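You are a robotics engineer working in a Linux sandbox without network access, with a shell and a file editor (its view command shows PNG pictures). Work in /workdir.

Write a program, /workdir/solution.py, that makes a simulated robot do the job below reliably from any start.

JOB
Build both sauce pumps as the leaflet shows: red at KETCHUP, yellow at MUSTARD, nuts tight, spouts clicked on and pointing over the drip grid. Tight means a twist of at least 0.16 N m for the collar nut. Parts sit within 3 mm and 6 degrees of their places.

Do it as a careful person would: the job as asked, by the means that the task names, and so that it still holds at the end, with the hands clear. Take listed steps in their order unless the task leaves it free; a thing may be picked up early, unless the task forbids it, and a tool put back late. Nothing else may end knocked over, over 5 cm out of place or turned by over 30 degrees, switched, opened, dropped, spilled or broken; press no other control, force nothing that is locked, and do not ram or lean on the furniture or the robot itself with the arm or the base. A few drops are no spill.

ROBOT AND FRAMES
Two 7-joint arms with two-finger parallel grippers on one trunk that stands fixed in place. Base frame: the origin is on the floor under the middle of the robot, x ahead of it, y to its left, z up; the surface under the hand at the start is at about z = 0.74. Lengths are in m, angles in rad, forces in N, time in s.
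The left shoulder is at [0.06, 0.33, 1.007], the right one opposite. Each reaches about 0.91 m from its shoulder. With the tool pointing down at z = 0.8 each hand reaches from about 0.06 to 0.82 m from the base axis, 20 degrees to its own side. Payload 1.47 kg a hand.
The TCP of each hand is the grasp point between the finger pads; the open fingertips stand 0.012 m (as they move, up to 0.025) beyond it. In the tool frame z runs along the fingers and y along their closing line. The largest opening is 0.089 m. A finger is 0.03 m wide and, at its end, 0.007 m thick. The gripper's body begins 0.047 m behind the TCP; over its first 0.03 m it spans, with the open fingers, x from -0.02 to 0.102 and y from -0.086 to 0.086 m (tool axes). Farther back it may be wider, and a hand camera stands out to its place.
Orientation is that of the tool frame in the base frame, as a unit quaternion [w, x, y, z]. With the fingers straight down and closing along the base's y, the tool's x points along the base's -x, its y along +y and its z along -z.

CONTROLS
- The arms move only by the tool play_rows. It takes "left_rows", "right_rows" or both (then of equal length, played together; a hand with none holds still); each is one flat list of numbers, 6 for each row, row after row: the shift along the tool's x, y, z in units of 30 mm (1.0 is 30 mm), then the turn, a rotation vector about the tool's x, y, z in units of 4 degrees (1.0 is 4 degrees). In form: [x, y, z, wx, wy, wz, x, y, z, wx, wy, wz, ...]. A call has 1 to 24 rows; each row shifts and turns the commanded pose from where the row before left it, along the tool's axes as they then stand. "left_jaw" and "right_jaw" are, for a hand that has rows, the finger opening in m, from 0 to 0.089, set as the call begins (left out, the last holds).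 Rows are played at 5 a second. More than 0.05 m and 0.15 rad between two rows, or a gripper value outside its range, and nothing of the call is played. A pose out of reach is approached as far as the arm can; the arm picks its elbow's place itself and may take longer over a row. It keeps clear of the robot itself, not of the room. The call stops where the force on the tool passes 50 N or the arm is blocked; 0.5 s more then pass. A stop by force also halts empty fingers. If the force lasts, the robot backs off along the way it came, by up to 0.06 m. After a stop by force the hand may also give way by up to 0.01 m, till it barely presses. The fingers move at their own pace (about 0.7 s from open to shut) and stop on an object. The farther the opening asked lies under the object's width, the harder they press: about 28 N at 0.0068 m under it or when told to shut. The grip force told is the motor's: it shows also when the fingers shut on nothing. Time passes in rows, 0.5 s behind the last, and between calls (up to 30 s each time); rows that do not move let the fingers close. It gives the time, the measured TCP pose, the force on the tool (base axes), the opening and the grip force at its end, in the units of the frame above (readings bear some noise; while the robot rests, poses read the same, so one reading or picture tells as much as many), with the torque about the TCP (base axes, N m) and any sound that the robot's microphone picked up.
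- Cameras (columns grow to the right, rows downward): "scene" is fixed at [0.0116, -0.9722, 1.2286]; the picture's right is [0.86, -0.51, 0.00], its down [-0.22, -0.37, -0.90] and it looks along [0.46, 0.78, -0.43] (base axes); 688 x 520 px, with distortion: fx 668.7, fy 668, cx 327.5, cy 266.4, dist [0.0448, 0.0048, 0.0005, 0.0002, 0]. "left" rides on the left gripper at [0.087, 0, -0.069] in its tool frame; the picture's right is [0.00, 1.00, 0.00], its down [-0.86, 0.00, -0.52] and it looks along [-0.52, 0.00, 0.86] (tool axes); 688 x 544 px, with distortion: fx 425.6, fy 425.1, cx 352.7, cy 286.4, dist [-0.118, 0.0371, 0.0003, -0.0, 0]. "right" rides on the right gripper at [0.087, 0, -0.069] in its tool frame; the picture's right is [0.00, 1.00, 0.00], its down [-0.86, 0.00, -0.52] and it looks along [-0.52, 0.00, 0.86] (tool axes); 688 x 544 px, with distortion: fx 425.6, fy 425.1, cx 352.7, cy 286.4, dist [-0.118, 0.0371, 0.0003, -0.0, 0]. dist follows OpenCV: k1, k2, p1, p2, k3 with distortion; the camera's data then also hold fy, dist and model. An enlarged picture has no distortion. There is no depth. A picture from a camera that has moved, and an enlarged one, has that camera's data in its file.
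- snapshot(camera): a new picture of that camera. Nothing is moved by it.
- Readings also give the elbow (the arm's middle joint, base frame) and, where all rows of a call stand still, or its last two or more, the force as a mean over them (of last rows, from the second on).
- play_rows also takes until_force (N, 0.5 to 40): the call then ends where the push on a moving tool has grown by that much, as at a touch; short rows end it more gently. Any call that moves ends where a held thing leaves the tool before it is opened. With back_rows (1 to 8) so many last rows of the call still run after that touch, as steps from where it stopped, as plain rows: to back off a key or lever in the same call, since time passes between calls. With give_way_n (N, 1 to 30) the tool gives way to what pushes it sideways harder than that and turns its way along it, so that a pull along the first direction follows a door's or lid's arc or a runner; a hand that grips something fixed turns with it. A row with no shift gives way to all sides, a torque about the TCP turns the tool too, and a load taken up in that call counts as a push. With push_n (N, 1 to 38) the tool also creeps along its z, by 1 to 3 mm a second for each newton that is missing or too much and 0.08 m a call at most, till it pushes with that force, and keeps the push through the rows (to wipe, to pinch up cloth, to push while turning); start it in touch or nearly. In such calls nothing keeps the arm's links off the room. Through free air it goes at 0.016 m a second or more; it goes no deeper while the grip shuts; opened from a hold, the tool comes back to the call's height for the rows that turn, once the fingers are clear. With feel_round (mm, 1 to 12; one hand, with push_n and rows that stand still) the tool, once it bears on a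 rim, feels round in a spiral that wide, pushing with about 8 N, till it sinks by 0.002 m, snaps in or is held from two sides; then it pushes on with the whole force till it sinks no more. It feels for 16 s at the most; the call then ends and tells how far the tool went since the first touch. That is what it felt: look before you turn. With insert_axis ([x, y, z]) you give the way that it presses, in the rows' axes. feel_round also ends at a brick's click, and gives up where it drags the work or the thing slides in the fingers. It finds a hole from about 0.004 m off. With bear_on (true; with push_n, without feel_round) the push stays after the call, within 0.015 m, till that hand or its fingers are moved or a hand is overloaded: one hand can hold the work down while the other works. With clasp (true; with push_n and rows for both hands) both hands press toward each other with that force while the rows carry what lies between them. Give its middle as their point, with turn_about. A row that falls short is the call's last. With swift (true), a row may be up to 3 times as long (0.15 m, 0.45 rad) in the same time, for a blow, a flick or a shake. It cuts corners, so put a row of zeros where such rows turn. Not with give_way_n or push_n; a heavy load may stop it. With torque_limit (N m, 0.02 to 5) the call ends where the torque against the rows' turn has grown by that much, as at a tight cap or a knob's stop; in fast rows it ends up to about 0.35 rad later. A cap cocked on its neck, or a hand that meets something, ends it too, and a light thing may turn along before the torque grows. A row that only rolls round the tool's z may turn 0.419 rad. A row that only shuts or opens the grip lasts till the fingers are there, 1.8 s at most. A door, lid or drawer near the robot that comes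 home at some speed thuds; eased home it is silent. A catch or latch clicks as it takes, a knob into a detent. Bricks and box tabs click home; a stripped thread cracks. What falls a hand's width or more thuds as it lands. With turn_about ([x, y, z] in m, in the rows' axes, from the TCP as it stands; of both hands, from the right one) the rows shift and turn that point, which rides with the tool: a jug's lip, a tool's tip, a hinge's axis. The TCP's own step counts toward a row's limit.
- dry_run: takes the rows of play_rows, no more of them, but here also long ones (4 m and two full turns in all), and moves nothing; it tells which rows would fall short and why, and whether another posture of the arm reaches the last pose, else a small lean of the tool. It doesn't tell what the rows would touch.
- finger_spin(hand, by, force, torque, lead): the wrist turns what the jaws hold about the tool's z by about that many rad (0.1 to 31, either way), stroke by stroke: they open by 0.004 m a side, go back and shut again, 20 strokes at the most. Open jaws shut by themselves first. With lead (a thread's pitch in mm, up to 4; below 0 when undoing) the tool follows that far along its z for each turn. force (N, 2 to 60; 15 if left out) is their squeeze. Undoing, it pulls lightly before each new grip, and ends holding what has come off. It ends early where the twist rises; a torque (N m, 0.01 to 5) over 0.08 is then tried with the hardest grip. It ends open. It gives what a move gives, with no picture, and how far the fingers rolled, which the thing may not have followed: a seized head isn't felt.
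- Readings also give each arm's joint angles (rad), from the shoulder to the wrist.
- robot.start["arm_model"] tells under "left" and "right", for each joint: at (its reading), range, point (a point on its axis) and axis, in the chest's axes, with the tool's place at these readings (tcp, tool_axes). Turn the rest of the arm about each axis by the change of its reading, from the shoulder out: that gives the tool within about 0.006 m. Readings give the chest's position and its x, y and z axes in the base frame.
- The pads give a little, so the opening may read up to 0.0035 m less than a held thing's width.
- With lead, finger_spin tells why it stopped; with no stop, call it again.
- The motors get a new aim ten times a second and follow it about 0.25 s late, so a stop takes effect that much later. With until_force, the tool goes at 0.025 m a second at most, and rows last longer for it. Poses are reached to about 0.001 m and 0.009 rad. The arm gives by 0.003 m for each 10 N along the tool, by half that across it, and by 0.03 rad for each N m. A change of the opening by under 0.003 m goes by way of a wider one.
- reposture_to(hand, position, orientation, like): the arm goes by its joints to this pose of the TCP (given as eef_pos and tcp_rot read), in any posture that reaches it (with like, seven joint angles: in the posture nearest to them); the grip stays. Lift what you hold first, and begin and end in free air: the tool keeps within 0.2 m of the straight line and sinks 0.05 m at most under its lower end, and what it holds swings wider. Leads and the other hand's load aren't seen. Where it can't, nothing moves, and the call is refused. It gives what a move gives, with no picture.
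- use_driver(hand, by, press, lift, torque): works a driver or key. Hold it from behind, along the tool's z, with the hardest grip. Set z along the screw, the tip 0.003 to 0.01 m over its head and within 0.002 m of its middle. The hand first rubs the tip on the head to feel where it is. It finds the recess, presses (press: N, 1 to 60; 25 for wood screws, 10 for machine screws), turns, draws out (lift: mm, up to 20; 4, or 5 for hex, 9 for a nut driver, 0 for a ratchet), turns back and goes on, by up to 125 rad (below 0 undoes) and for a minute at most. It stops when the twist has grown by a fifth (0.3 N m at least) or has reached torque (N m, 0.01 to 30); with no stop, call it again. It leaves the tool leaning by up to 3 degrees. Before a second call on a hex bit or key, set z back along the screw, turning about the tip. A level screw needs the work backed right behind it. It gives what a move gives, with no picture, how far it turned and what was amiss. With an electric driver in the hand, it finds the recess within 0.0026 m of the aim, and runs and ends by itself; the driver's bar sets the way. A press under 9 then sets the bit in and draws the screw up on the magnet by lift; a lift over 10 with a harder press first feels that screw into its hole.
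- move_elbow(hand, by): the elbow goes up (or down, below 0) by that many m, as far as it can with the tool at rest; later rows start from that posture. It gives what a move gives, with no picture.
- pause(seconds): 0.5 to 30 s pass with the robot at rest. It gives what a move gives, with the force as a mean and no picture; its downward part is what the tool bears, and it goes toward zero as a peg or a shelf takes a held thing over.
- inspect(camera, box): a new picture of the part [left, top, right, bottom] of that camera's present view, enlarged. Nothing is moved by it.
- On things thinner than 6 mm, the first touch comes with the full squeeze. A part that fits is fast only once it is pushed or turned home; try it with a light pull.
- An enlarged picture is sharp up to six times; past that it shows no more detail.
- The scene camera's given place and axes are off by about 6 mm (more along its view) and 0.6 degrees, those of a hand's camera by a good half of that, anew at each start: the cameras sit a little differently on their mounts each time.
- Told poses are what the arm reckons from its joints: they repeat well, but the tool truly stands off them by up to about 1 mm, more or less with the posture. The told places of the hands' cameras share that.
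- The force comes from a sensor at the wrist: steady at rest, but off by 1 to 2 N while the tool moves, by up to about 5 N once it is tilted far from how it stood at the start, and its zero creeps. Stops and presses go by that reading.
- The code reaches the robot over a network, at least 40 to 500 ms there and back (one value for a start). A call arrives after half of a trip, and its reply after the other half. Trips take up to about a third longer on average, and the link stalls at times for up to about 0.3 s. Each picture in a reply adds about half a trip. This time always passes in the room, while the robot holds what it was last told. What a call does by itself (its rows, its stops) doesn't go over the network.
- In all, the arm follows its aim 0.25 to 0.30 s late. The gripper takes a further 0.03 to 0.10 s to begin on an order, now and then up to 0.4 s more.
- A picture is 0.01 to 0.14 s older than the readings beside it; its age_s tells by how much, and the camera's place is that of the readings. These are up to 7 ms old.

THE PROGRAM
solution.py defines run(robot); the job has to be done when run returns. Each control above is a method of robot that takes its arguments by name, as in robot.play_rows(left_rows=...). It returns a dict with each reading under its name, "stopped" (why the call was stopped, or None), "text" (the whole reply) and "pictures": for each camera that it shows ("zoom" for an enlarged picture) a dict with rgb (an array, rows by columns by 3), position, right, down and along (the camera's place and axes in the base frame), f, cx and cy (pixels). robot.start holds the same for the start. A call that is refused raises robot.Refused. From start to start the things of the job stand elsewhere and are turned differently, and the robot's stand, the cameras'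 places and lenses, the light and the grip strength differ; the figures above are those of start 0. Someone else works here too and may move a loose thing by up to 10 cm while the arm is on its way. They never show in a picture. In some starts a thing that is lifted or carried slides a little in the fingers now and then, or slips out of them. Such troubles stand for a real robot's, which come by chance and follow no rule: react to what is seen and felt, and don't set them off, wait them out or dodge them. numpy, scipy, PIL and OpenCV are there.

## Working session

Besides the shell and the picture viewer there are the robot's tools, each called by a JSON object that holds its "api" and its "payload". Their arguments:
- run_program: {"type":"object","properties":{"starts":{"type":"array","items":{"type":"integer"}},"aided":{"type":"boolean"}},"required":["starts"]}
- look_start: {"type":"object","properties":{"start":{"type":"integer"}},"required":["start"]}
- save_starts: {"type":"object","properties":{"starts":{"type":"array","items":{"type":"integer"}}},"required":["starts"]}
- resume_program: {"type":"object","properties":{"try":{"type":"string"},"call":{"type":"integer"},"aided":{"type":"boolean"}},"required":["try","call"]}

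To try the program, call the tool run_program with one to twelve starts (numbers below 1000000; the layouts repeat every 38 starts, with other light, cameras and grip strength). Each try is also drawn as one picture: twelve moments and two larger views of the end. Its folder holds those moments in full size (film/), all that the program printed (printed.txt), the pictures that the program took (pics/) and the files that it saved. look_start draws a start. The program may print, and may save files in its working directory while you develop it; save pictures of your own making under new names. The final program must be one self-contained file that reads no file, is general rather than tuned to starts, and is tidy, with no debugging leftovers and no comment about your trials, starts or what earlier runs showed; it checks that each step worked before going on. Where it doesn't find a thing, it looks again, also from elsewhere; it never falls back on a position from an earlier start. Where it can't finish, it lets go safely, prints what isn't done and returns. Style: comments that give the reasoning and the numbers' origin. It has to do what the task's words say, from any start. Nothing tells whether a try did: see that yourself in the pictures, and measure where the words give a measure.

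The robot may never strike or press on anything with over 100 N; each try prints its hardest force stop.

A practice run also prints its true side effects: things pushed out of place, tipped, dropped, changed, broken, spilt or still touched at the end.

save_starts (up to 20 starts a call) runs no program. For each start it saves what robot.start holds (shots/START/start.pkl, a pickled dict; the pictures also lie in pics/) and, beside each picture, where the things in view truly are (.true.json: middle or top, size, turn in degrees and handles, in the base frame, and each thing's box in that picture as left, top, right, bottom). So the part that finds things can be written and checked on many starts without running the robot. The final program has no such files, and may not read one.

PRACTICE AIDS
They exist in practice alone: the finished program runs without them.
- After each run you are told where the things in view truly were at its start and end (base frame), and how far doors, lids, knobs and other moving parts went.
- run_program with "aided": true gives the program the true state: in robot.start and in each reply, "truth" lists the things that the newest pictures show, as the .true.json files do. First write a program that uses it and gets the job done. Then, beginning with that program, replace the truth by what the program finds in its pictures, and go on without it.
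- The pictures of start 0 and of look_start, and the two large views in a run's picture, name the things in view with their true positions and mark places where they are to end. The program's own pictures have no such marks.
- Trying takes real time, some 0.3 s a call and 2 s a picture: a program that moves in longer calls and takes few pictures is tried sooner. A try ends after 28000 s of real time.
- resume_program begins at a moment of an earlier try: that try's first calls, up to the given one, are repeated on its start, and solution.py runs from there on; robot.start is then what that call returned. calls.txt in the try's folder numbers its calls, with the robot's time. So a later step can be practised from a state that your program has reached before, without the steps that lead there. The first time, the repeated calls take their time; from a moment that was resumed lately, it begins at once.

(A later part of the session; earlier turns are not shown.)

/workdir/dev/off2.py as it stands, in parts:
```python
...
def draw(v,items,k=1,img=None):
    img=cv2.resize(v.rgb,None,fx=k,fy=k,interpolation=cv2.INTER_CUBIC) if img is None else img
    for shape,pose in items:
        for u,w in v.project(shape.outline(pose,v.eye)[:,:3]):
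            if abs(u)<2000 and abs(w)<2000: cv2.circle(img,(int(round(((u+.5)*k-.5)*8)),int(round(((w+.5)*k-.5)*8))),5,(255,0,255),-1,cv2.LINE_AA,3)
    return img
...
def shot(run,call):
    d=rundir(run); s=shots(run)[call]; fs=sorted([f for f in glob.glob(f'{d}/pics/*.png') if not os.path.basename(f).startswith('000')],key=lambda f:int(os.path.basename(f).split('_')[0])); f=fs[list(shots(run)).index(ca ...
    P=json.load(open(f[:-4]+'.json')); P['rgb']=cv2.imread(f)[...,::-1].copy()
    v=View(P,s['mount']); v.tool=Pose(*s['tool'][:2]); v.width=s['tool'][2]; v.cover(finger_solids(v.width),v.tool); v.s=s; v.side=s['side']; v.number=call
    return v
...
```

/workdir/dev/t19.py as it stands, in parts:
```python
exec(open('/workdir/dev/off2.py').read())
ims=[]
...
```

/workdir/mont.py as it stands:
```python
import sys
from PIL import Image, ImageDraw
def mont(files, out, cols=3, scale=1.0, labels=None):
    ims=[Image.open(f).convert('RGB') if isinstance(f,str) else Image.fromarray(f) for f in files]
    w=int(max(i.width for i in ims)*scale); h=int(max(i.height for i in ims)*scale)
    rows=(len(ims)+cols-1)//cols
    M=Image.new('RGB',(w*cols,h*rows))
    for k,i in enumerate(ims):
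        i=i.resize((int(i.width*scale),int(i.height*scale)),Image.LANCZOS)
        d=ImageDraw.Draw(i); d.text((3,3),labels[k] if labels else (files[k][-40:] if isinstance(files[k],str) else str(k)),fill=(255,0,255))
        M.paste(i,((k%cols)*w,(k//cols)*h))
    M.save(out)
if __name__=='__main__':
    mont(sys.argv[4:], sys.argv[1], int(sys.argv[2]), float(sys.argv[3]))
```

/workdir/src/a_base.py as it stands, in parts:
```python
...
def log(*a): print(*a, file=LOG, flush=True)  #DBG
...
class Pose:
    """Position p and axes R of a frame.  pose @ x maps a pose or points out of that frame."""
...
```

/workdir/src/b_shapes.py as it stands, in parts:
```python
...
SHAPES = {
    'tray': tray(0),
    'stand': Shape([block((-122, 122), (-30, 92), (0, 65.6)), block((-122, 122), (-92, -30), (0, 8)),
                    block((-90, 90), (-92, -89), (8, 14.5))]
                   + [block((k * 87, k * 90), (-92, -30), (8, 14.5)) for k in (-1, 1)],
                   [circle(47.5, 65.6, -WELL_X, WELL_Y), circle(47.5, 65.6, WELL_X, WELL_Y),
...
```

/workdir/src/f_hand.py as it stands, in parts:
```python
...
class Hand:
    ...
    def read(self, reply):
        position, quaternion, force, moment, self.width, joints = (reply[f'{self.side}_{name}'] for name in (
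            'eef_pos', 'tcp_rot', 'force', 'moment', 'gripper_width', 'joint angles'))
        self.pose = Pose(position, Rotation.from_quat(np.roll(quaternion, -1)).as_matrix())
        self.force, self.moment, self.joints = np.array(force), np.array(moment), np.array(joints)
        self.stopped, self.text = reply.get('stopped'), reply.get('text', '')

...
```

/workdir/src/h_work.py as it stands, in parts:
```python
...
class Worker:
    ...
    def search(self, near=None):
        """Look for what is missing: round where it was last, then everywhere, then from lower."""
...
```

```bash
cd /workdir; for s in 1 2 11; do echo == $s; grep -v '^    c' runs/027_start$s/log.txt | grep 'STEP\|depth\|seat \|stroke\|SETBACK\|off the\|RELAY' | sed 's/ cpu.*//; s/\[(.lid.*der.,/ der/' | cut -c1-150 | awk '/^STEP/{printf "\n%s:", $0; next} /stroke/{printf " (%s %s)", $3, $5; next} {printf "%s;", $0}'; done
```

```text
== 1

STEP grid red c78:  depth left 57.9 [0. 0. 0.];  depth left 7.8 [1.2 0.  0. ];  depth left 7.3 [1.2 0.  0. ];  depth left 0.3 [-1.   0.7  0. ];  seat True [ 1.4  0.5 -0. ] well [-47.   96.8] -179.2;
STEP jar red c112:RELAY red jar [725.4 165.8 744.0 y-0.0 t0.0] -> [530.0 160.0 744.0 y0.0 t0.0] left [0.0 43.7 103.1 y0.0 t0.0] 0.18;  depth left 53.6 [0. 0. 0.];  depth left 54.1 [1.2 0.  0. ];  depth left 0.1 [-1.   0.7  0. ];  seat True [ 1.   0.8 -0. ] well [1.  0.8] -164.9;
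STEP jar yellow c169:  depth left 0.2 [0. 0. 0.];  seat True [ 1.4  0.3 -0. ] well [1.4 0.3] -149.9;
STEP lid red c197:  depth left 0.1 [0. 0. 0.];  seat True [-0.9 -0.5 -0. ] well [-0.1 -0.1] -165.0;
STEP lid yellow c224:  depth left -0.1 [0. 0. 0.];  seat True [-0.7  0.   0. ] well [0.4 0.6] 135.1;
STEP cylinder red c253:  depth left 87.8 [0. 0. 0.];  depth left 87.2 [1.2 0.  0. ];  depth left 87.8 [-1.   0.7  0. ];  depth left 87.7 [ 0.4 -1.1  0. ];  depth left 87.5 [0.4 1.1 0. ];  depth left 87.1 [-1.  -0.7  0. ];  depth left 88.3 [2.5 0.  0. ];  depth left 91.6 [0.4 2.5 0. ];  depth left 91.5 [-2.3  0.9  0. ];  depth left 91.6 [-1.2 -2.2  0. ];  depth left 91.1 [ 1.9 -1.6  0. ];  depth left 91.4 [1.9 1.6 0. ];  depth left 91.4 [-1.2  2.2  0. ];  depth left 91.4 [-2.3 -0.9  0. ];  depth left 91.4 [ 0.4 -2.5  0. ];  depth left 76.3 [0. 0. 0.];  depth left 75.6 [1.2 0.  0. ];  depth left 76.2 [-1.   0.7  0. ];  depth left 0.5 [ 0.4 -1.1  0. ];  seat True [ 2.8  1.4 -0. ] well [0.3 0.2] -164.8;
STEP cylinder yellow c329:  depth left -0.3 [0. 0. 0.];  seat True [-0.8  0.9  0. ] well [-0.2  1.2] 134.8;
STEP ball red c365:  depth left -0.2 [0. 0. 0.];
STEP ball yellow c388:  depth left -0.0 [0. 0. 0.];
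STEP spring red c410:  depth left -0.9 [0. 0. 0.];
STEP spring yellow c432:  depth left 0.3 [0. 0. 0.];
STEP plunger red c457:  depth left -0.1 [0. 0. 0.];  seat True [-0.2  0.2  0. ] well [-0.6  0.3] -165.1;
STEP plunger yellow c486:  depth left 0.1 [0. 0. 0.];  seat True [ 0.3 -1.9  0. ] well [ 0.5 -0.7] -150.2;
STEP nut red c517:  depth left -8.5 [0. 0. 0.];  seat True [ 0.3 -0.2 -0. ] well [0.2 0.1] -165.2;
STEP tight nut red c544: (0.8733 0.020) (0.8721 0.040) (0.8710 0.020) (0.8701 0.021) (0.8695 0.038) (0.8694 0.028) (0.8690 0.028) (0.8687 0.028) (0.8685 0.018) (0.8682 0.248) (0.8681 0.238)  off the well [  2.8  -0.3 129.5];
STEP nut yellow c644:  depth left -1.1 [0. 0. 0.];  seat True [-0.1  0.9  0. ] well [-0.1  0.1] 135.0;
STEP tight nut yellow c672: (0.8737 0.010) (0.8724 -0.000) (0.8714 0.010) (0.8703 0.010) (0.8693 0.010) (0.8686 0.029) (0.8683 0.138) (0.8682 0.279) (0.8681 0.249)  off the well [  1.9   0.8 129.5];
STEP ring red c753:  depth left 40.9 [0. 0. 0.];  depth left 40.5 [1.2 0.  0. ];  depth left -1.7 [-1.   0.7  0. ];  seat True [0.5 0.8 0. ] well [3.6 0.7] -165.2;
STEP ring yellow c786:  depth left -0.4 [0. 0. 0.];  seat True [1.  0.1 0. ] well [2.1 0.6] 135.0;
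STEP spout red c815:  depth left 0.0 [0. 0. 0.];  seat True [-1.1  0.3  0. ] well [1.8 0.6] -0.6;
STEP spout yellow c844:  depth left 12.1 [0. 0. 0.];  depth left 12.2 [1.2 0.  0. ];  depth left 12.0 [-1.   0.7  0. ];  depth left 0.0 [ 0.4 -1.1  0. ];  seat True [ 1.5 -1.1  0. ] well [1.6 0.1] -0.1;== 2

STEP grid red c78:  depth left -0.1 [0. 0. 0.];  seat True [-0.5 -0.6  0. ] well [ 44.1 -98.7] 0.1;
STEP jar red c107:  depth left -0.2 [0. 0. 0.];  seat True [0.  0.7 0. ] well [0.  0.7] -29.9;
STEP jar yellow c136:  depth left -0.2 [0. 0. 0.];  seat True [ 0.3  0.6 -0. ] well [0.3 0.6] 44.9;
STEP lid red c165:  depth left -0.1 [0. 0. 0.];  seat True [ 0.4  0.4 -0. ] well [0.6 1.2] -29.8;
STEP lid yellow c192:  depth left -0.3 [0. 0. 0.];  seat True [-0.3 -0.2 -0. ] well [-0.1  0.5] 45.1;
STEP cylinder red c220:  depth left 87.9 [0. 0. 0.];  depth left 87.9 [1.2 0.  0. ];  depth left 87.7 [-1.   0.7  0. ];  depth left 87.7 [ 0.4 -1.1  0. ];  depth left 88.1 [0.4 1.1 0. ];  depth left 91.3 [-1.  -0.7  0. ];  depth left 87.2 [2.5 0.  0. ];  depth left 87.6 [0.4 2.5 0. ];  depth left 87.7 [-2.3  0.9  0. ];  depth left 87.5 [-1.3 -2.2  0. ];  depth left 88.2 [ 1.9 -1.6  0. ];  depth left 88.2 [1.9 1.6 0. ];  depth left 87.5 [-1.2  2.2  0. ];  depth left 91.0 [-2.3 -0.9  0. ];  depth left 91.5 [ 0.4 -2.5  0. ];  depth left -0.0 [0. 0. 0.];  seat True [1.  1.1 0. ] well [-0.8  1. ] 45.0;
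STEP cylinder yellow c290:  depth left -0.1 [0. 0. 0.];  seat True [0.4 0.2 0. ] well [0.5 0.1] -15.0;
STEP ball red c321:  depth left 0.7 [0. 0. 0.];
STEP ball yellow c343:  depth left -0.0 [0. 0. 0.];
STEP spring red c365:  depth left -0.3 [0. 0. 0.];
STEP spring yellow c388:  depth left 0.0 [0. 0. 0.];
STEP plunger red c412:  depth left -0.1 [0. 0. 0.];  seat True [-0.1 -0.1  0. ] well [-0.4  0.8] -29.7;
STEP plunger yellow c442:  depth left -0.2 [0. 0. 0.];  seat True [0.5 0.4 0. ] well [0.4 1.1] 45.2;
STEP nut red c473:  depth left -1.0 [0. 0. 0.];  seat True [-0.2 -0.1 -0. ] well [-0.7  1. ] 44.7;
STEP tight nut red c499: (0.8729 0.030) (0.8718 0.040) (0.8708 0.031) (0.8696 0.060) (0.8691 0.019) (0.8690 0.028) (0.8683 0.066) (0.8683 0.048) (0.8678 0.058) (0.8675 0.198) (0.8675 0.257)  off the well [ -1.   -1.7 129.5];
STEP nut yellow c600:  depth left -0.8 [0. 0. 0.];  seat True [-0.8 -0.3 -0. ] well [-0.2  0.4] -14.9;
STEP tight nut yellow c629: (0.8730 0.040) (0.8721 0.020) (0.8709 0.020) (0.8698 0.031) (0.8688 0.038) (0.8686 0.057) (0.8682 0.068) (0.8679 0.037) (0.8677 0.047) (0.8673 0.307) (0.8671 0.237)  off the well [ -0.2  -3.1 129.5];
STEP ring red c729:  depth left 45.0 [0. 0. 0.];  depth left 1.4 [1.2 0.  0. ];  seat True [1.  0.2 0. ] well [-0.4 -1.3] 44.9;
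STEP ring yellow c760:  depth left -0.6 [0. 0. 0.];  seat True [ 1.2 -0.2  0. ] well [ 1.4 -3.5] -15.1;
STEP spout red c790:  depth left -0.2 [0. 0. 0.];  seat True [2.  2.2 0. ] well [1.  0.3] 0.2;
STEP spout yellow c820:  depth left -0.3 [0. 0. 0.];  seat True [0.  0.8 0. ] well [ 0.1 -1.9] 0.4;== 11

STEP grid red c78:  depth left 0.3 [0. 0. 0.];  seat True [ 0.1 -0.8 -0. ] well [-87.2 -63.9] 0.1;
STEP jar red c106:  depth left 0.1 [0. 0. 0.];  seat True [ 1.  -0.4  0. ] well [ 1.  -0.4] 134.6;
STEP jar yellow c136:  depth left -0.4 [0. 0. 0.];  seat True [ 1.2 -0.8 -0. ] well [ 1.2 -0.8] 89.9;
STEP lid red c167:  depth left 5.9 [0. 0. 0.];  depth left 6.2 [1.2 0.  0. ];  depth left -0.7 [-1.   0.7  0. ];  seat True [-0.5 -0.4  0. ] well [ 0.8 -1. ] 105.0;
STEP lid yellow c199:  depth left 6.7 [0. 0. 0.];  depth left 6.7 [1.2 0.  0. ];  depth left 6.1 [-1.   0.7  0. ];  depth left 6.7 [ 0.4 -1.1  0. ];  depth left -0.2 [0.4 1.1 0. ];  seat True [-1.4 -0.4 -0. ] well [-0.6 -1. ] 90.1;
STEP cylinder red c236:  depth left -0.1 [0. 0. 0.];  seat True [-0.7 -0.2  0. ] well [-0.1 -1.2] 45.0;
STEP cylinder yellow c272:  depth left 87.8 [0. 0. 0.];  depth left 87.9 [1.2 0.  0. ];  depth left 87.8 [-1.   0.7  0. ];  depth left 87.9 [ 0.4 -1.1  0. ];  depth left 0.1 [0.4 1.1 0. ];  seat True [0.6 0.6 0. ] well [-0.4 -0.8] 89.7;
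STEP ball red c313:  depth left -0.1 [0. 0. 0.];
STEP ball yellow c335:  depth left -0.3 [0. 0. 0.];
STEP spring red c357:  depth left 31.9 [0. 0. 0.];  depth left -0.6 [1.2 0.  0. ];
STEP spring yellow c381:  depth left 33.0 [0. 0. 0.];  depth left 32.8 [1.2 0.  0. ];  depth left 32.9 [-1.   0.7  0. ];  depth left 33.4 [ 0.4 -1.1  0. ];  depth left 32.7 [0.4 1.1 0. ];  depth left 33.0 [-1.  -0.7  0. ];  depth left 32.6 [2.5 0.  0. ];  depth left 32.9 [0.4 2.5 0. ];  depth left 32.9 [-2.3  0.9  0. ];  depth left 33.3 [-1.2 -2.2  0. ];  depth left 33.3 [ 1.9 -1.6  0. ];  depth left 32.5 [1.9 1.6 0. ];  depth left 33.0 [-1.2  2.2  0. ];  depth left 33.1 [-2.3 -0.9  0. ];  depth left 33.4 [ 0.4 -2.5  0. ];  depth left 32.8 [0. 0. 0.];  depth left 32.4 [1.2 0.  0. ];  depth left 32.6 [-1.   0.7  0. ];  depth left 33.2 [ 0.4 -1.1  0. ];  depth left 32.3 [0.4 1.1 0. ];  depth left 32.8 [-1.  -0.7  0. ];  depth left 32.0 [2.5 0.  0. ];  depth left 32.5 [0.4 2.5 0. ];  depth left 32.6 [-2.3  0.9  0. ];  depth left 33.0 [-1.2 -2.2  0. ];  depth left 32.7 [ 1.9 -1.6  0. ];  depth left 32.0 [1.9 1.6 0. ];  depth left 33.1 [-1.2  2.2  0. ];  depth left 32.7 [-2.3 -0.9  0. ];  depth left 33.1 [ 0.4 -2.5  0. ];SETBACK the spring does not go in;  depth left 32.4 [0. 0. 0.];  depth left 0.3 [1.2 0.  0. ];
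STEP plunger red c496:  depth left 1.6 [0. 0. 0.];  seat True [-0.6  1.1  0. ] well [-0.5 -0.4] 105.2;
STEP plunger yellow c528:  depth left -0.3 [0. 0. 0.];  seat True [1.2 0.3 0. ] well [ 0.3 -0.8] 90.1;
STEP nut red c559:  depth left -1.2 [0. 0. 0.];  seat True [ 0. -1.  0.] well [-1.  -1.3] 105.2;
STEP tight nut red c587: (0.8760 0.020) (0.8748 0.040) (0.8737 0.030) (0.8727 0.010) (0.8718 0.030) (0.8710 0.060) (0.8710 0.060) (0.8710 0.070) (0.8710 0.080) (0.8709 0.101) (0.8710 0.100) (0.8711 0.070) (0.8709 0.091)SETBACK the nut does not come tight; (0.8710 0.091) (0.8708 0.100) (0.8709 0.090) (0.8708 0.070) (0.8709 0.091) (0.8709 0.110) (0.8712 0.070) (0.8710 0.000) (0.8706 0.130) (0.8709 0.080) (0.8709 -0.040) (0.8709 0.080) (0.8709 0.070)SETBACK the nut does not come tight;
```

View /workdir/runs/027_start2/film.png

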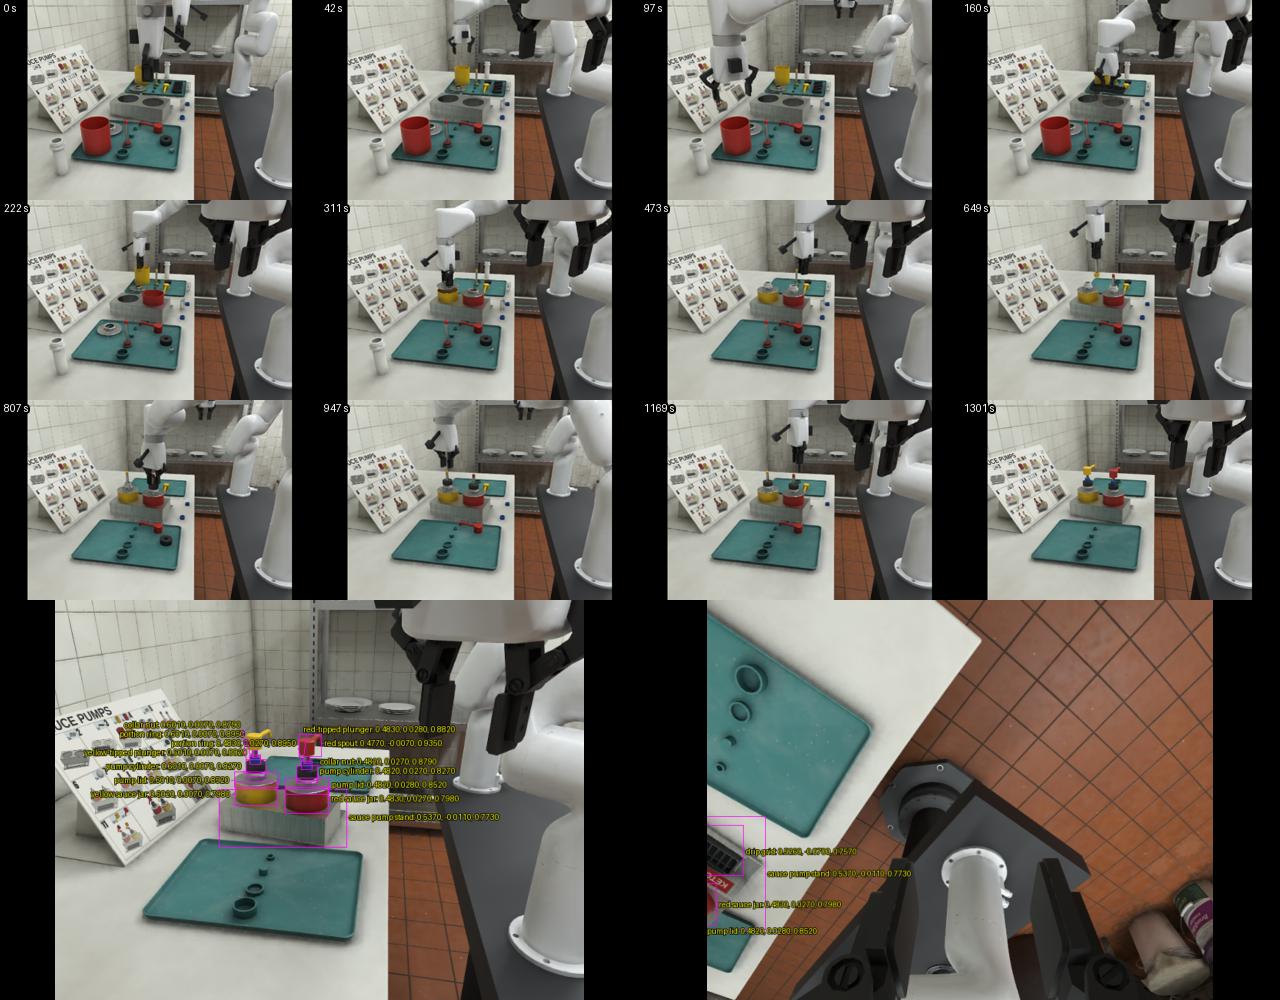

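```bash
cd /workdir; sed -n '/^STEP cylinder red/,/^STEP cylinder yellow/p' runs/027_start2/log.txt | cut -c1-215 | sed -n '1,34p;58,80p'; echo; sed -n '/^STEP spring yellow/,/^STEP plunger/p' runs/027_start11/log.txt | cut -c1-215 | sed -n '1,24p'
```

```text
STEP cylinder red c220 cpu 40 wall 368
ROUTE cylinder [485.4 -531.0 740.0 y0.0 t0.0] right [0.0 0.0 124.4 y0.0 t0.0] cost 0.02 opening 0.044
    c221 326.9 r repo  [486.6 -529.7 919.8 y-30.0 t0.2] w58.5 f [-0.4  0.  -0.1] mz0.00 q3=-0.1 q7=0.1
  measure cylinder c223 share 0.89 pale [485.4 -531.6 740.0 y0.0 t0.0] moved [ 0.  -0.6  0. ] TRUTH [ 0.6 -1.4  0.3] y-101 t0
    c225 331.2 r play rows=2 jaw=0.044 [485.6 -532.0 885.1 y-30.0 t0.2] w44.4 f [0.  0.2 0.2] mz0.00 q3=-0.1 q7=0.1
    c226 333.0 r play rows=6 force=4.0 [485.8 -531.7 864.2 y-30.0 t0.2] w44.4 f [-0.2  0.1 -0.4] mz0.01 q3=-0.1 q7=0.1
    c227 334.6 r play rows=4 jaw=0.0 [485.8 -531.8 864.4 y-30.0 t0.2] w31.2 f [-0.2 -0.2 -0.5] mz0.01 q3=-0.1 q7=0.1
  held cylinder c229 share 0.86/0.77 foot [0.  0.1 0. ] grip [ 0.1 -0.5  0. ] turn [-0.3 -0.1  0. ] fit TRUTH [ 0.5 -1.5  0.3] y-101 t0 dead TRUTH [ 0.7 -1.3  0.3] y-101 t0
    c231 338.4 r play rows=2 [485.5 -532.2 900.1 y-30.0 t0.2] w31.2 f [-0.2 -0.4 -0.4] mz0.00 q3=-0.1 q7=0.1
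    c232 339.9 r play rows=4 [485.4 -531.7 1000.9 y-30.0 t0.2] w31.2 f [-0.1 -0.2 -0.5] mz0.00 q3=-0.1 q7=0.1
    c233 342.8 r repo  [445.8 3.9 1032.8 y35.6 t0.1] w31.2 f [-0.4 -0.3 -0.6] mz0.00 q3=0.0 q7=0.1
  measure lid c235 share 0.84 pale [482.0 30.7 841.0 y-39.2 t0.0] moved [-0.3 -0.1 -0. ] TRUTH [ 1.  -0.7  0. ] y-114 t0
  held cylinder c238 share 0.68/0.94 foot [ 0.8  0.2 -0. ] grip [ 0.9  0.2 -0. ] turn [ 0.  -0.1  0. ] fit TRUTH [ 0.4 -0.1 -0. ] y-36 t0 dead TRUTH [1.2 0.2 0. ] y-36 t0
    c240 350.0 r play rows=3 [482.7 31.4 1001.5 y35.6 t0.3] w31.2 f [-0.3 -0.6 -0.7] mz0.00 q3=0.0 q7=0.1
  above [482.3 31.0 877.1 y35.7 t0.0] TRUTH [ 1.7 -0.   0.2] y-36 t0
    c241 351.8 r play rows=23 force=4.0 [482.7 31.5 983.3 y35.6 t0.3] w31.2 f [-0.3  0.1  0.1] mz0.00 q3=0.0 q7=0.1 stopped in row 6 (right hand): the force on the tool changed by as much as was asked; the commanded
  depth left 87.9 [0. 0. 0.]
    c242 352.8 r play rows=2 [483.2 31.3 986.1 y35.6 t0.3] w31.2 f [-0.5 -0.2 -0.3] mz0.01 q3=0.0 q7=0.1
    c243 354.0 r play rows=20 force=4.0 [483.5 31.8 983.3 y35.6 t0.3] w31.2 f [ 0.  -0.2  0.1] mz0.01 q3=0.0 q7=0.1 stopped in row 3 (right hand): the force on the tool changed by as much as was asked; the commanded
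  depth left 87.9 [1.2 0.  0. ]
    c244 355.1 r play rows=2 [481.2 31.5 985.8 y35.6 t0.3] w31.2 f [ 0.  -0.1 -0.5] mz0.01 q3=0.0 q7=0.1
    c245 356.2 r play rows=20 force=4.0 [481.6 32.2 983.1 y35.6 t0.3] w31.2 f [ 0.3 -0.5  0.1] mz0.01 q3=0.0 q7=0.1 stopped in row 3 (right hand): the force on the tool changed by as much as was asked; the commanded
  depth left 87.7 [-1.   0.7  0. ]
    c246 357.3 r play rows=2 [482.6 30.0 986.3 y35.6 t0.3] w31.2 f [-0.2 -0.3 -0.7] mz0.01 q3=0.0 q7=0.1
    c247 358.4 r play rows=20 force=4.0 [483.2 30.6 983.1 y35.6 t0.3] w31.2 f [0.1 0.  0. ] mz0.01 q3=0.0 q7=0.1 stopped in row 3 (right hand): the force on the tool changed by as much as was asked; the commanded po
  depth left 87.7 [ 0.4 -1.1  0. ]
    c248 359.5 r play rows=2 [482.5 32.4 985.8 y35.6 t0.3] w31.2 f [ 0.  -0.1 -0.2] mz0.00 q3=0.0 q7=0.1
    c249 360.6 r play rows=20 force=4.0 [482.8 32.6 983.5 y35.6 t0.3] w31.2 f [ 0.  -0.1  0. ] mz0.01 q3=0.0 q7=0.1 stopped in row 2 (right hand): the force on the tool changed by as much as was asked; the commanded
  depth left 88.1 [0.4 1.1 0. ]
    c250 361.6 r play rows=2 [481.3 30.2 986.8 y35.6 t0.3] w31.2 f [-0.1 -0.2 -0.6] mz0.01 q3=0.0 q7=0.1
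    c251 362.7 r play rows=20 force=4.0 [481.6 30.3 986.7 y35.6 t0.3] w31.2 f [ 0.1 -0.5  0.2] mz0.01 q3=0.0 q7=0.1 stopped in row 2 (right hand): the force on the tool changed by as much as was asked; the commanded
  depth left 91.3 [-1.  -0.7  0. ]
    c252 363.7 r play rows=2 [484.9 31.1 989.2 y35.6 t0.3] w31.2 f [ 0.   0.  -0.3] mz0.02 q3=0.0 q7=0.1
    c253 365.1 r play rows=21 force=4.0 [485.0 31.2 982.6 y35.6 t0.3] w31.2 f [0.1 0.  0.3] mz0.01 q3=0.0 q7=0.1 stopped in row 4 (right hand): the force on the tool changed by as much as was asked; the commanded po
    c269 382.5 r play rows=21 force=4.0 [483.0 28.8 986.9 y35.6 t0.4] w31.2 f [-0.2  0.   0.1] mz0.02 q3=0.1 q7=0.1 stopped in row 3 (right hand): the force on the tool changed by as much as was asked; the commanded
  depth left 91.5 [ 0.4 -2.5  0. ]
    c270 383.6 r play rows=2 [482.7 28.5 1001.1 y35.6 t0.4] w31.2 f [-0.2 -0.4 -0.6] mz0.02 q3=0.1 q7=0.1
    c271 384.9 r play rows=3 [445.2 4.7 1033.0 y35.5 t0.1] w31.2 f [-0.4 -0.3 -0.7] mz0.01 q3=0.1 q7=0.1
  measure lid c273 share 0.92 pale [479.8 29.6 841.0 y-39.2 t0.0] moved [-2.2 -1.1 -0. ] TRUTH [ 1.2 -0.6  0. ] y-116 t0
  held cylinder c276 share 0.70/0.96 foot [-5.8  0.2 -0.7] grip [ 1.1  0.5 -0.4] turn [ 0.1 -3.8 -0. ] fit TRUTH [ 0.5 -0.2  0.5] y-38 t4 dead TRUTH [-1.  -1.7  1.1] y-38 t4
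    c278 391.3 r play rows=3 [477.6 28.7 1000.8 y35.5 t3.5] w31.2 f [ 0.1 -0.1 -0.6] mz0.00 q3=0.1 q7=0.1
  above [479.2 29.5 877.0 y35.6 t0.2] TRUTH [ 0.6 -0.4  0.4] y-38 t0
    c279 396.7 r play rows=23 force=4.0 [477.8 28.7 894.8 y35.5 t3.5] w31.2 f [-0.7 -0.1  0.1] mz0.01 q3=0.1 q7=0.1 stopped in row 23 (right hand): the force on the tool changed by as much as was asked; the commande
  depth left -0.0 [0. 0. 0.]
    c280 397.7 r play rows=2 force=4.0 [479.7 29.4 894.7 y35.5 t3.5] w31.2 f [-0.9  0.1 -0.1] mz0.02 q3=0.1 q7=0.1
    c281 399.3 r play rows=4 jaw=0.044 [479.8 29.2 894.7 y35.5 t3.5] w44.4 f [ 0.   0.  -0.1] mz0.01 q3=0.1 q7=0.1
    c282 400.4 r play rows=2 [480.3 28.9 917.6 y35.5 t3.5] w44.4 f [-0.3 -0.1  0. ] mz0.01 q3=0.1 q7=0.1
    c283 401.8 r play rows=3 [440.4 1.3 948.2 y35.5 t3.5] w44.4 f [-0.1  0.5 -0.2] mz0.01 q3=0.1 q7=0.1
  measure cylinder c285 share 0.96 pale [480.8 30.7 771.0 y35.6 t0.0] moved [-0.5  0.5  0. ] TRUTH [ 1.2 -0.7  0.3] y-38 t0
  seat True [1.  1.1 0. ] well [-0.8  1. ] 45.0
    c287 405.9 r play rows=5 [451.0 5.0 948.6 y40.7 t31.2] w44.4 f [ 0.7  1.  -0.7] mz-0.01 q3=0.1 q7=-0.0
  bore c289
STEP cylinder yellow c290 cpu 46 wall 490

STEP spring yellow c381 cpu 66 wall 622
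ROUTE spring [393.5 -305.2 740.0 y-0.0 t0.0] right [0.0 0.0 60.3 y0.0 t0.0] cost 0.02 opening 0.034
    c382 540.3 r repo  [392.8 -305.4 863.9 y0.3 t0.2] w33.9 f [-0.2  0.   0.3] mz0.03 q3=-0.0 q7=0.1
  measure spring c384 share 0.77 any [394.6 -305.4 740.0 y-0.0 t0.0] moved [ 1.2 -0.2 -0. ] TRUTH [-1.6  0.4  0. ] y66 t0
    c386 543.9 r play rows=2 jaw=0.034 [394.3 -306.1 829.8 y-0.2 t0.2] w33.9 f [-0.3  0.1  0.4] mz0.02 q3=-0.0 q7=0.1
    c387 545.9 r play rows=7 force=4.0 [394.3 -304.9 800.5 y-0.2 t0.2] w33.9 f [-0.2 -0.2  0.6] mz0.02 q3=0.0 q7=0.1
    c388 547.6 r play rows=4 jaw=0.0 [394.3 -304.9 800.6 y-0.2 t0.2] w23.2 f [-0.2 -0.2  0.9] mz0.02 q3=0.0 q7=0.1
    c389 548.6 r play rows=2 [394.4 -304.8 836.0 y-0.2 t0.2] w23.2 f [0.2 0.2 0. ] mz0.02 q3=0.0 q7=0.1
    c390 550.7 r play rows=5 [394.6 -305.7 986.9 y-0.2 t0.2] w23.2 f [-0.3  0.4  0.2] mz0.02 q3=0.0 q7=0.1
    c391 552.2 r repo  [575.3 -261.7 985.7 y1.9 t0.1] w23.2 f [-0.7  0.  -0.1] mz0.02 q3=0.0 q7=0.1
    c392 553.3 r play rows=2 [575.3 -263.2 952.9 y1.8 t0.1] w23.2 f [0.  0.1 0.1] mz0.03 q3=0.0 q7=0.1
  measure cylinder c394 share 0.92 pale [620.7 -261.1 771.0 y1.7 t0.0] moved [ 0.2 -0.2 -0. ] TRUTH [0.3 0.1 0.3] y-11 t0
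    c396 557.0 r play rows=3 [620.3 -261.3 957.0 y1.8 t0.4] w23.2 f [-0.5 -0.1 -0.3] mz0.02 q3=0.0 q7=0.1
  above [620.9 -261.4 896.4 y2.1 t0.3] TRUTH [-0.8 -0.7 -0.4] y68 t0
    c397 558.6 r play rows=11 force=4.0 [620.7 -261.0 944.1 y1.8 t0.4] w23.2 f [ 0.2 -0.2  0.7] mz0.02 q3=0.0 q7=0.1 stopped in row 5 (right hand): the force on the tool changed by as much as was asked; the commande
  depth left 33.0 [0. 0. 0.]
    c398 559.7 r play rows=2 [620.6 -261.2 947.4 y1.8 t0.4] w23.2 f [-0.2  0.  -0.3] mz0.03 q3=0.0 q7=0.1
    c399 560.9 r play rows=9 force=4.0 [620.8 -261.1 943.9 y1.8 t0.4] w23.2 f [0.  0.1 1. ] mz0.02 q3=0.0 q7=0.1 stopped in row 3 (right hand): the force on the tool changed by as much as was asked; the commanded po
  depth left 32.8 [1.2 0.  0. ]
    c400 561.9 r play rows=2 [619.3 -260.2 946.8 y1.8 t0.4] w23.2 f [-0.4 -0.1  0.2] mz0.03 q3=0.0 q7=0.1
    c401 563.1 r play rows=9 force=4.0 [619.4 -260.2 944.0 y1.8 t0.4] w23.2 f [ 0.3 -0.1  0.5] mz0.02 q3=0.0 q7=0.1 stopped in row 3 (right hand): the force on the tool changed by as much as was asked; the commanded
  depth left 32.9 [-1.   0.7  0. ]
    c402 564.1 r play rows=2 [620.2 -262.1 947.4 y1.7 t0.4] w23.2 f [ 0.3  0.  -0.2] mz0.02 q3=0.0 q7=0.1
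    c403 565.3 r play rows=9 force=4.0 [620.3 -261.9 944.5 y1.8 t0.4] w23.2 f [ 0.  -0.1  0.8] mz0.02 q3=0.0 q7=0.1 stopped in row 3 (right hand): the force on the tool changed by as much as was asked; the commanded
```

```bash
cd /workdir; cat > dev/t20.py <<'E'
import re,glob,sys,numpy as np,collections
np.set_printoptions(precision=1,suppress=True,linewidth=200)
def vec(s): return np.array([float(x) for x in s.split()])
R=collections.defaultdict(list)
for f in sorted(sum((glob.glob(f'/workdir/runs/{r}*/log.txt') for r in sys.argv[1:]),[])):
    base=None; first=False; pend=None
    for l in open(f):
        if l.startswith('ROUTE'): kind=re.search(r'(\w+) \[',l).group(1); first=True; ms=[]; ref=None; gau=None; tilt=float(re.findall(r' t([\d.]+)\]',l)[-1])
        if l.startswith('    c'):
            m=re.search(r'\[([-\d.]+) ([-\d.]+) ([-\d.]+) y([-\d.]+) t',l)
            if m: yaw=np.radians(float(m.group(4))); pos=vec(' '.join(m.groups()[:3]))
        if l.startswith('  measure') and first:
            m=re.search(r'TRUTH \[(.*?)\]',l); p=re.search(r'\[([-\d.]+) ([-\d.]+) ([-\d.]+) y',l); ms.append((vec(m.group(1)) if m else np.full(3,99.),vec(' '.join(p.groups())),pos))
        if l.startswith('  held') and first:
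            m=re.search(r'foot \[(.*?)\]',l)
            if ref is None: ref=vec(m.group(1))
            else: gau=vec(m.group(1))
        if l.startswith('  above') and first and len(ms)>=2:
            m=re.search(r'TRUTH \[(.*?)\]',l); first=False
            if not m: continue
            e=vec(m.group(1))-ms[-1][0]; X=np.array([np.cos(yaw),np.sin(yaw),0]); Y=np.array([np.sin(yaw),-np.cos(yaw),0])
            if np.abs(e[:2]).max()<6: pend=[e@X,e@Y,*(ref[:2] if ref is not None else (0,0)),*(gau[:2] if gau is not None else (0,0)),tilt]
        if l.startswith('  depth') and pend is not None:
            R[kind].append(pend+[float(l.split()[2])>2]); pend=None
for k,v in R.items():
    v=np.array(v); c=v[:,-1]>0
    print(f'{k:9s} n{len(v):2d} caught {c.sum()} mean',v[:,:2].mean(0),'sd',v[:,:2].std(0),'| ref mean',v[:,2:4].mean(0),'sd',v[:,2:4].std(0),'sd after ref',(v[:,:2]-v[:,2:4]).std(0),'after gauge',(v[:,:2]-v[:,4:6]).std(0),'| caught at',' '.join(f'({a:.1f},{b:.1f})' for a,b in v[c,:2]))
E
python3 dev/t20.py 024 027
```

```text
grid      n 9 caught 2 mean [-0.7  0.5] sd [0.7 0.6] | ref mean [-0.4  0.1] sd [0.4 0.3] sd after ref [0.8 0.7] after gauge [0.5 0.5] | caught at (-1.7,1.6) (-1.4,1.1)
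jar       n18 caught 3 mean [0.  0.3] sd [0.7 1.2] | ref mean [-0.1  0.1] sd [0.7 0.6] sd after ref [0.6 1. ] after gauge [0.6 1. ] | caught at (-0.8,2.4) (-0.5,1.6) (0.8,0.0)
lid       n18 caught 2 mean [-0.2 -0.1] sd [0.5 0.6] | ref mean [0.1 0. ] sd [0.3 0.3] sd after ref [0.5 0.6] after gauge [0.5 0.7] | caught at (0.2,0.6) (-0.9,-0.1)
cylinder  n16 caught 4 mean [ 0.3 -0. ] sd [0.6 0.4] | ref mean [0.2 0. ] sd [0.3 0.3] sd after ref [0.6 0.4] after gauge [0.5 0.4] | caught at (1.2,0.1) (-0.2,0.1) (0.1,0.5) (1.0,-0.2)
ball      n13 caught 0 mean [-0.1  0. ] sd [0.9 0.6] | ref mean [-0.  -0.1] sd [0.4 0.2] sd after ref [0.8 0.5] after gauge [1.3 0.6] | caught at 
spring    n15 caught 5 mean [-0.5  0.1] sd [0.7 0.8] | ref mean [-0.8  0.1] sd [2.  0.1] sd after ref [2.3 0.8] after gauge [0.6 0.8] | caught at (-1.3,-1.4) (-1.3,0.9) (-0.2,1.1) (-1.1,0.8) (-0.7,0.7)
plunger   n10 caught 0 mean [-0.1  0. ] sd [0.5 0.9] | ref mean [-0.7 -0.1] sd [1.6 0.1] sd after ref [1.5 0.8] after gauge [0.8 0.6] | caught at 
nut       n 1 caught 0 mean [ 0.9 -0.3] sd [0. 0.] | ref mean [-0.5 -0.3] sd [0. 0.] sd after ref [0. 0.] after gauge [0. 0.] | caught at 
ring      n 4 caught 2 mean [ 0.2 -0.2] sd [1.3 0.5] | ref mean [-0.9  0.2] sd [1.2 0.4] sd after ref [0.7 0.3] after gauge [2.5 0.9] | caught at (2.0,-0.9) (-1.4,0.0)
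```

```bash
cd /workdir; sed -n '/^STEP spring yellow/,/^STEP plunger/p' runs/027_start11/log.txt | grep -v '^    c\|depth' | cut -c1-215; sed -n '/^STEP cylinder red/,/^STEP cylinder yellow/p' runs/027_start1/log.txt | grep -v '^    c\|depth' | cut -c1-215;  sed -n '/^STEP spout yellow/,/^END/p' runs/027_start1/log.txt | cut -c1-250 | sed -n '12,40p'; sed -n '/^STEP spring yellow/,/^END/p' runs/027_start13/log.txt | cut -c1-200 | head -14
```

```text
STEP spring yellow c381 cpu 66 wall 622
ROUTE spring [393.5 -305.2 740.0 y-0.0 t0.0] right [0.0 0.0 60.3 y0.0 t0.0] cost 0.02 opening 0.034
  measure spring c384 share 0.77 any [394.6 -305.4 740.0 y-0.0 t0.0] moved [ 1.2 -0.2 -0. ] TRUTH [-1.6  0.4  0. ] y66 t0
  measure cylinder c394 share 0.92 pale [620.7 -261.1 771.0 y1.7 t0.0] moved [ 0.2 -0.2 -0. ] TRUTH [0.3 0.1 0.3] y-11 t0
  above [620.9 -261.4 896.4 y2.1 t0.3] TRUTH [-0.8 -0.7 -0.4] y68 t0
  measure cylinder c429 share 0.91 pale [620.8 -261.2 771.0 y1.7 t0.0] moved [ 0.  -0.1  0. ] TRUTH [0.2 0.2 0.3] y-11 t0
  above [620.6 -261.6 897.1 y2.1 t0.3] TRUTH [-2.7 -0.5 -0.1] y70 t6
SETBACK the spring does not go in
ROUTE spring [630.0 -420.0 744.0 y-15.0 t0.0] right [0.0 0.0 60.3 y0.0 t0.0] cost 0.02 opening 0.034
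  measure spring c473 share 0.78 any [622.8 -419.1 744.0 y-15.0 t0.0] moved [-7.2  0.9 -0. ] TRUTH [-0.8  1.1  0. ] y56 t0
  measure cylinder c483 share 0.91 pale [620.1 -261.4 771.0 y1.7 t0.0] moved [-0.6 -0.2 -0. ] TRUTH [-0.1  0.4  0.3] y-11 t0
  above [619.8 -261.7 897.0 y2.1 t0.1] TRUTH [-0.8 -0.3 -0. ] y74 t0
  bore c495
STEP plunger red c496 cpu 69 wall 798
STEP cylinder red c253 cpu 54 wall 479
ROUTE cylinder [840.4 -537.4 740.0 y0.0 t0.0] right [-5.0 0.0 128.6 y0.0 t34.4] cost 1.83 opening 0.044
  measure cylinder c257 share 0.78 pale [840.1 -537.7 740.0 y0.0 t0.0] moved [-0.3 -0.4 -0. ] TRUTH [-0.1 -1.3  0.3] y-58 t0
  held cylinder c263 share 0.76/0.91 foot [1.1 0.1 0.4] grip [ 0.6 -0.2  0. ] turn [-0.2  0.3 -0. ] fit TRUTH [-0.7 -0.3  0. ] y-58 t0 dead TRUTH [ 0.2 -0.4  0.3] y-58 t0
  measure lid c268 share 0.86 pale [664.0 -188.3 841.0 y7.9 t0.0] moved [-0.5 -0.1 -0. ] TRUTH [-0.  -0.7  0. ] y-63 t0
  held cylinder c271 share 0.92/0.92 foot [ 0.3  0.2 -0.3] grip [ 0.2  0.2 -0.3] turn [ 0.  0. -0.] fit TRUTH [ 0.2 -0.5  0.2] y-35 t0 dead TRUTH [ 0.3 -0.7  0.6] y-35 t0
  above [664.2 -188.0 877.1 y7.9 t0.2] TRUTH [-0.2 -0.8  0.2] y-35 t0
  measure lid c306 share 0.90 pale [662.1 -189.4 841.0 y7.9 t0.0] moved [-2.  -1.1 -0. ] TRUTH [-0.1 -0.6  0. ] y-64 t0
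  held cylinder c309 share 0.62/0.87 foot [-7.6 -0.1 -6.5] grip [0.4 0.4 0.3] turn [ 0.3 -5.4 -0. ] fit TRUTH [-0.4  0.2  0.5] y-36 t6 dead TRUTH [-5.1 -0.6  1.4] y-36 t6
  above [662.7 -188.8 876.9 y8.1 t0.2] TRUTH [-0.6 -0.1  0.4] y-36 t0
  measure cylinder c324 share 0.95 pale [664.9 -188.0 771.0 y8.2 t0.0] moved [ 0.2  0.5 -0. ] TRUTH [ 0.1 -0.   0.3] y-36 t0
  seat True [ 2.8  1.4 -0. ] well [0.3 0.2] -164.8
  bore c328
STEP cylinder yellow c329 cpu 60 wall 631
  measure yellow plunger c859 share 0.00 None [551.7 -179.6 832.0 y22.8 t0.0] moved [ 5.1 -6.6  0. ] TRUTH [-5.7  6.6 -0. ] y-140 t0
  LENIENT [-0.6139  0.0026 -0.    ]
  held yellow spout c862 share 0.78/0.78 foot [-0.2  0.1  0. ] grip [-0.2  0.2  0. ] turn [ 0.  -0.1 -0.1] fit  dead 
    c864 1535.3 r play rows=2 [545.5 -172.4 976.3 y83.0 t0.2] w34.0 f [ 0.7 -0.2  0.8] mz0.02 q3=0.0 q7=-1.1
  above [545.4 -172.4 945.6 y83.2 t0.1] 
    c865 1537.3 r play rows=8 force=4.0 [546.2 -172.3 962.8 y83.0 t0.2] w34.0 f [ 0.5 -0.4  1.7] mz0.03 q3=0.0 q7=-1.1 stopped in row 5 (right hand): the force on the tool changed by as much as was asked; the commanded pose now l
  depth left 12.1 [0. 0. 0.]
    c866 1538.6 r play rows=2 [547.3 -172.1 965.5 y83.0 t0.2] w34.0 f [ 0.5 -0.3  0.8] mz0.01 q3=0.0 q7=-1.1
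    c867 1540.0 r play rows=6 force=4.0 [547.7 -172.0 962.9 y83.0 t0.2] w34.0 f [ 0.6 -0.6  1.3] mz0.02 q3=0.0 q7=-1.1 stopped in row 3 (right hand): the force on the tool changed by as much as was asked; the commanded pose now l
  depth left 12.2 [1.2 0.  0. ]
    c868 1541.3 r play rows=2 [544.6 -171.8 965.7 y83.0 t0.2] w34.0 f [ 0.7 -0.6  0.6] mz0.02 q3=0.0 q7=-1.1
    c869 1542.7 r play rows=6 force=4.0 [545.0 -171.8 962.7 y83.0 t0.2] w34.0 f [ 0.6 -0.6  1.3] mz0.03 q3=0.0 q7=-1.1 stopped in row 3 (right hand): the force on the tool changed by as much as was asked; the commanded pose now l
  depth left 12.0 [-1.   0.7  0. ]
    c870 1544.0 r play rows=2 [545.9 -173.9 965.4 y83.0 t0.2] w34.0 f [ 0.6 -0.4  0.8] mz0.02 q3=0.0 q7=-1.1
    c871 1546.0 r play rows=6 force=4.0 [546.1 -173.7 950.7 y83.0 t0.2] w34.0 f [ 0.9 -0.2  0.8] mz0.01 q3=0.0 q7=-1.1 heard: snap stopped in row 6 (right hand): the force on the tool changed by as much as was asked; the commanded pose now l
  depth left 0.0 [ 0.4 -1.1  0. ]
    c872 1547.9 r play rows=4 jaw=0.046 [546.2 -173.7 950.7 y83.0 t0.2] w46.1 f [ 0.8 -0.2  1. ] mz0.02 q3=0.0 q7=-1.1
    c873 1549.1 r play rows=2 [546.5 -173.8 985.9 y83.0 t0.1] w46.1 f [ 0.6 -0.5  1. ] mz0.03 q3=0.0 q7=-1.1
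    c874 1550.6 r play rows=2 [546.5 -173.7 1019.3 y83.0 t0.1] w46.1 f [ 0.6 -0.4  0.8] mz0.03 q3=0.0 q7=-1.1
  measure yellow spout c876 share 0.66 yellow [547.1 -173.3 920.0 y82.9 t0.0] moved [1.1 0.4 0. ] 
  seat True [ 1.5 -1.1  0. ] well [1.6 0.1] -0.1
    c878 1556.5 r repo  [269.3 -581.0 1129.5 y-51.8 t0.1] w46.1 f [ 0.9 -0.4  1.1] mz0.02 q3=-0.0 q7=0.0
END [['grid', 'jar', 'lid', 'cylinder', 'ball', 'spring', 'plunger', 'nut', 'tight nut', 'ring', 'spout'], ['jar', 'lid', 'cylinder', 'ball', 'spring', 'plunger', 'nut', 'tight nut', 'ring', 'spout']] cpu 85
STEP spring yellow c360 cpu 54 wall 627
ROUTE spring [695.1 -58.3 740.0 y-0.0 t0.0] right [0.0 0.0 60.3 y0.0 t0.0] cost 0.47 opening 0.034
    c361 591.5 l repo  [269.6 579.8 1129.8 y51.4 t0.2] w34.3 f [ 0.4  0.2 -0.4] mz0.00 q3=-0.0 q7=0.0
    c362 595.0 r repo  [695.3 -59.3 865.1 y29.9 t0.2] w28.1 f [0.  0.  0.5] mz-0.02 q3=0.0 q7=-0.1
  measure spring c364 share 0.76 any [695.1 -58.3 740.0 y-0.0 t0.0] moved [0. 0. 0.] TRUTH [-1.1  0.3 -0. ] y91 t0
    c366 599.4 r play rows=2 jaw=0.034 [694.2 -59.7 828.2 y29.9 t0.3] w34.0 f [-0.1 -0.1 -0.4] mz-0.02 q3=0.0 q7=-0.1
    c367 602.5 r play rows=7 force=4.0 [695.1 -58.1 800.3 y29.9 t0.2] w34.0 f [0.2 0.  0.3] mz-0.01 q3=0.0 q7=-0.1
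    c368 604.3 r play rows=4 jaw=0.0 [695.3 -58.2 800.6 y29.9 t0.2] w23.2 f [-0.1 -0.1  0.5] mz-0.01 q3=0.0 q7=-0.1
    c369 605.7 r play rows=2 [695.0 -58.2 835.4 y29.9 t0.2] w23.2 f [ 0.  -0.1 -0.5] mz0.00 q3=0.0 q7=-0.1
    c370 608.2 r play rows=5 [678.0 -65.2 984.9 y29.9 t0.2] w0.0 f [ 0.2 -0.1  0. ] mz-0.01 q3=0.0 q7=-0.1 stopped in row 5 (right hand): the held thing left the tool; the commanded pose is now the me
SETBACK the spring slipped out of the fingers
    c371 609.6 r play rows=2 [666.3 -69.9 1014.8 y29.9 t0.2] w0.0 f [ 0.2  0.1 -0.1] mz-0.01 q3=0.0 q7=-0.1
    c372 611.6 r play rows=6 [680.4 8.6 936.0 y28.7 t30.9] w0.0 f [0.1 0.  0.5] mz0.00 q3=0.0 q7=0.0
    c375 615.3 r play rows=5 [550.6 -47.9 935.4 y29.9 t31.4] w0.0 f [0.2 0.  0. ] mz0.00 q3=0.1 q7=-0.0
```

```bash
cd /workdir; grep -B1 LENIENT runs/027*/log.txt | grep measure | cut -c1-170; grep -h 'measure.*\(plunger\|spout\|ring\|nut\) c' runs/027_start[12]/log.txt | grep -v spring | awk '{printf "%s %s %s %s %s; ", $2,$3,$4,$5,$6}' ; cat > dev/show.py <<'E'
exec(open('/workdir/dev/off2.py').read())
ims=[]
for a in sys.argv[1:]:
    run,c=a.split(':'); v=shot(run,int(c.rstrip('b'))); s=v.s
    P=Pose(*s['before' if c.endswith('b') else 'pose']) if 'pose' in s else None
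    im=draw(v,[(SHAPES[s['kind']],P)] if P and s['kind'] in SHAPES else []); im=cv2.resize(im,None,fx=0.66,fy=0.66,interpolation=cv2.INTER_AREA); cv2.putText(im,a,(2,12),0,0.45,(255,0,255)); ims.append(im)
while len(ims)%3: ims.append(ims[0]*0)
cv2.imwrite('v/a.png',np.vstack([np.hstack(ims[i:i+3]) for i in range(0,len(ims),3)])[...,::-1])
E
python3 dev/show.py 027_start1:859b 027_start11:384 027_start13:364 027_start1:876 027_start1:862 027_start2:289
```

```text
runs/027_start1/log.txt-  measure yellow plunger c859 share 0.00 None [551.7 -179.6 832.0 y22.8 t0.0] moved [ 5.1 -6.6  0. ] TRUTH [-5.7  6.6 -0. ] y-140 t0
runs/027_start2/log.txt-  measure red plunger c807 share 0.00 None [487.8 21.5 832.0 y-39.1 t0.0] moved [ 7.5 -6.6  0. ] TRUTH [-6.8  5.5 -0. ] y163 t0
red plunger c461 share 0.96; red plunger c485 share 0.98; yellow plunger c489 share 0.88; yellow plunger c516 share 0.98; nut c520 share 0.89 dark; red plunger c532 share 0.96; nut c543 share 0.94 dark; nut c643 share 0.81 dark; nut c649 share 0.90 dark; yellow plunger c660 share 0.99; nut c671 share 0.95 dark; nut c752 share 0.86 dark; ring c758 share 0.85 blue; red plunger c770 share 0.89; ring c785 share 0.70 blue; ring c791 share 0.91 blue; yellow plunger c803 share 0.96; ring c814 share 0.80 blue; red spout c820 share 0.80; red plunger c831 share 0.86; red spout c843 share 0.65; yellow spout c847 share 0.49; yellow plunger c859 share 0.00; yellow spout c876 share 0.66; red plunger c415 share 0.84; red plunger c441 share 0.99; yellow plunger c446 share 0.89; yellow plunger c472 share 0.94; nut c476 share 0.92 dark; red plunger c487 share 0.96; nut c498 share 0.93 dark; nut c599 share 0.89 dark; nut c605 share 0.97 dark; yellow plunger c617 share 0.96; nut c628 share 0.93 dark; nut c728 share 0.93 dark;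 ring c734 share 0.86 blue; red plunger c746 share 0.94; ring c759 share 0.80 blue; ring c766 share 0.83 blue; yellow plunger c778 share 0.93; ring c789 share 0.78 blue; red spout c795 share 0.60; red plunger c807 share 0.00; red spout c819 share 0.63; yellow spout c824 share 0.73; yellow plunger c835 share 0.93; yellow spout c847 share 0.65; 
```

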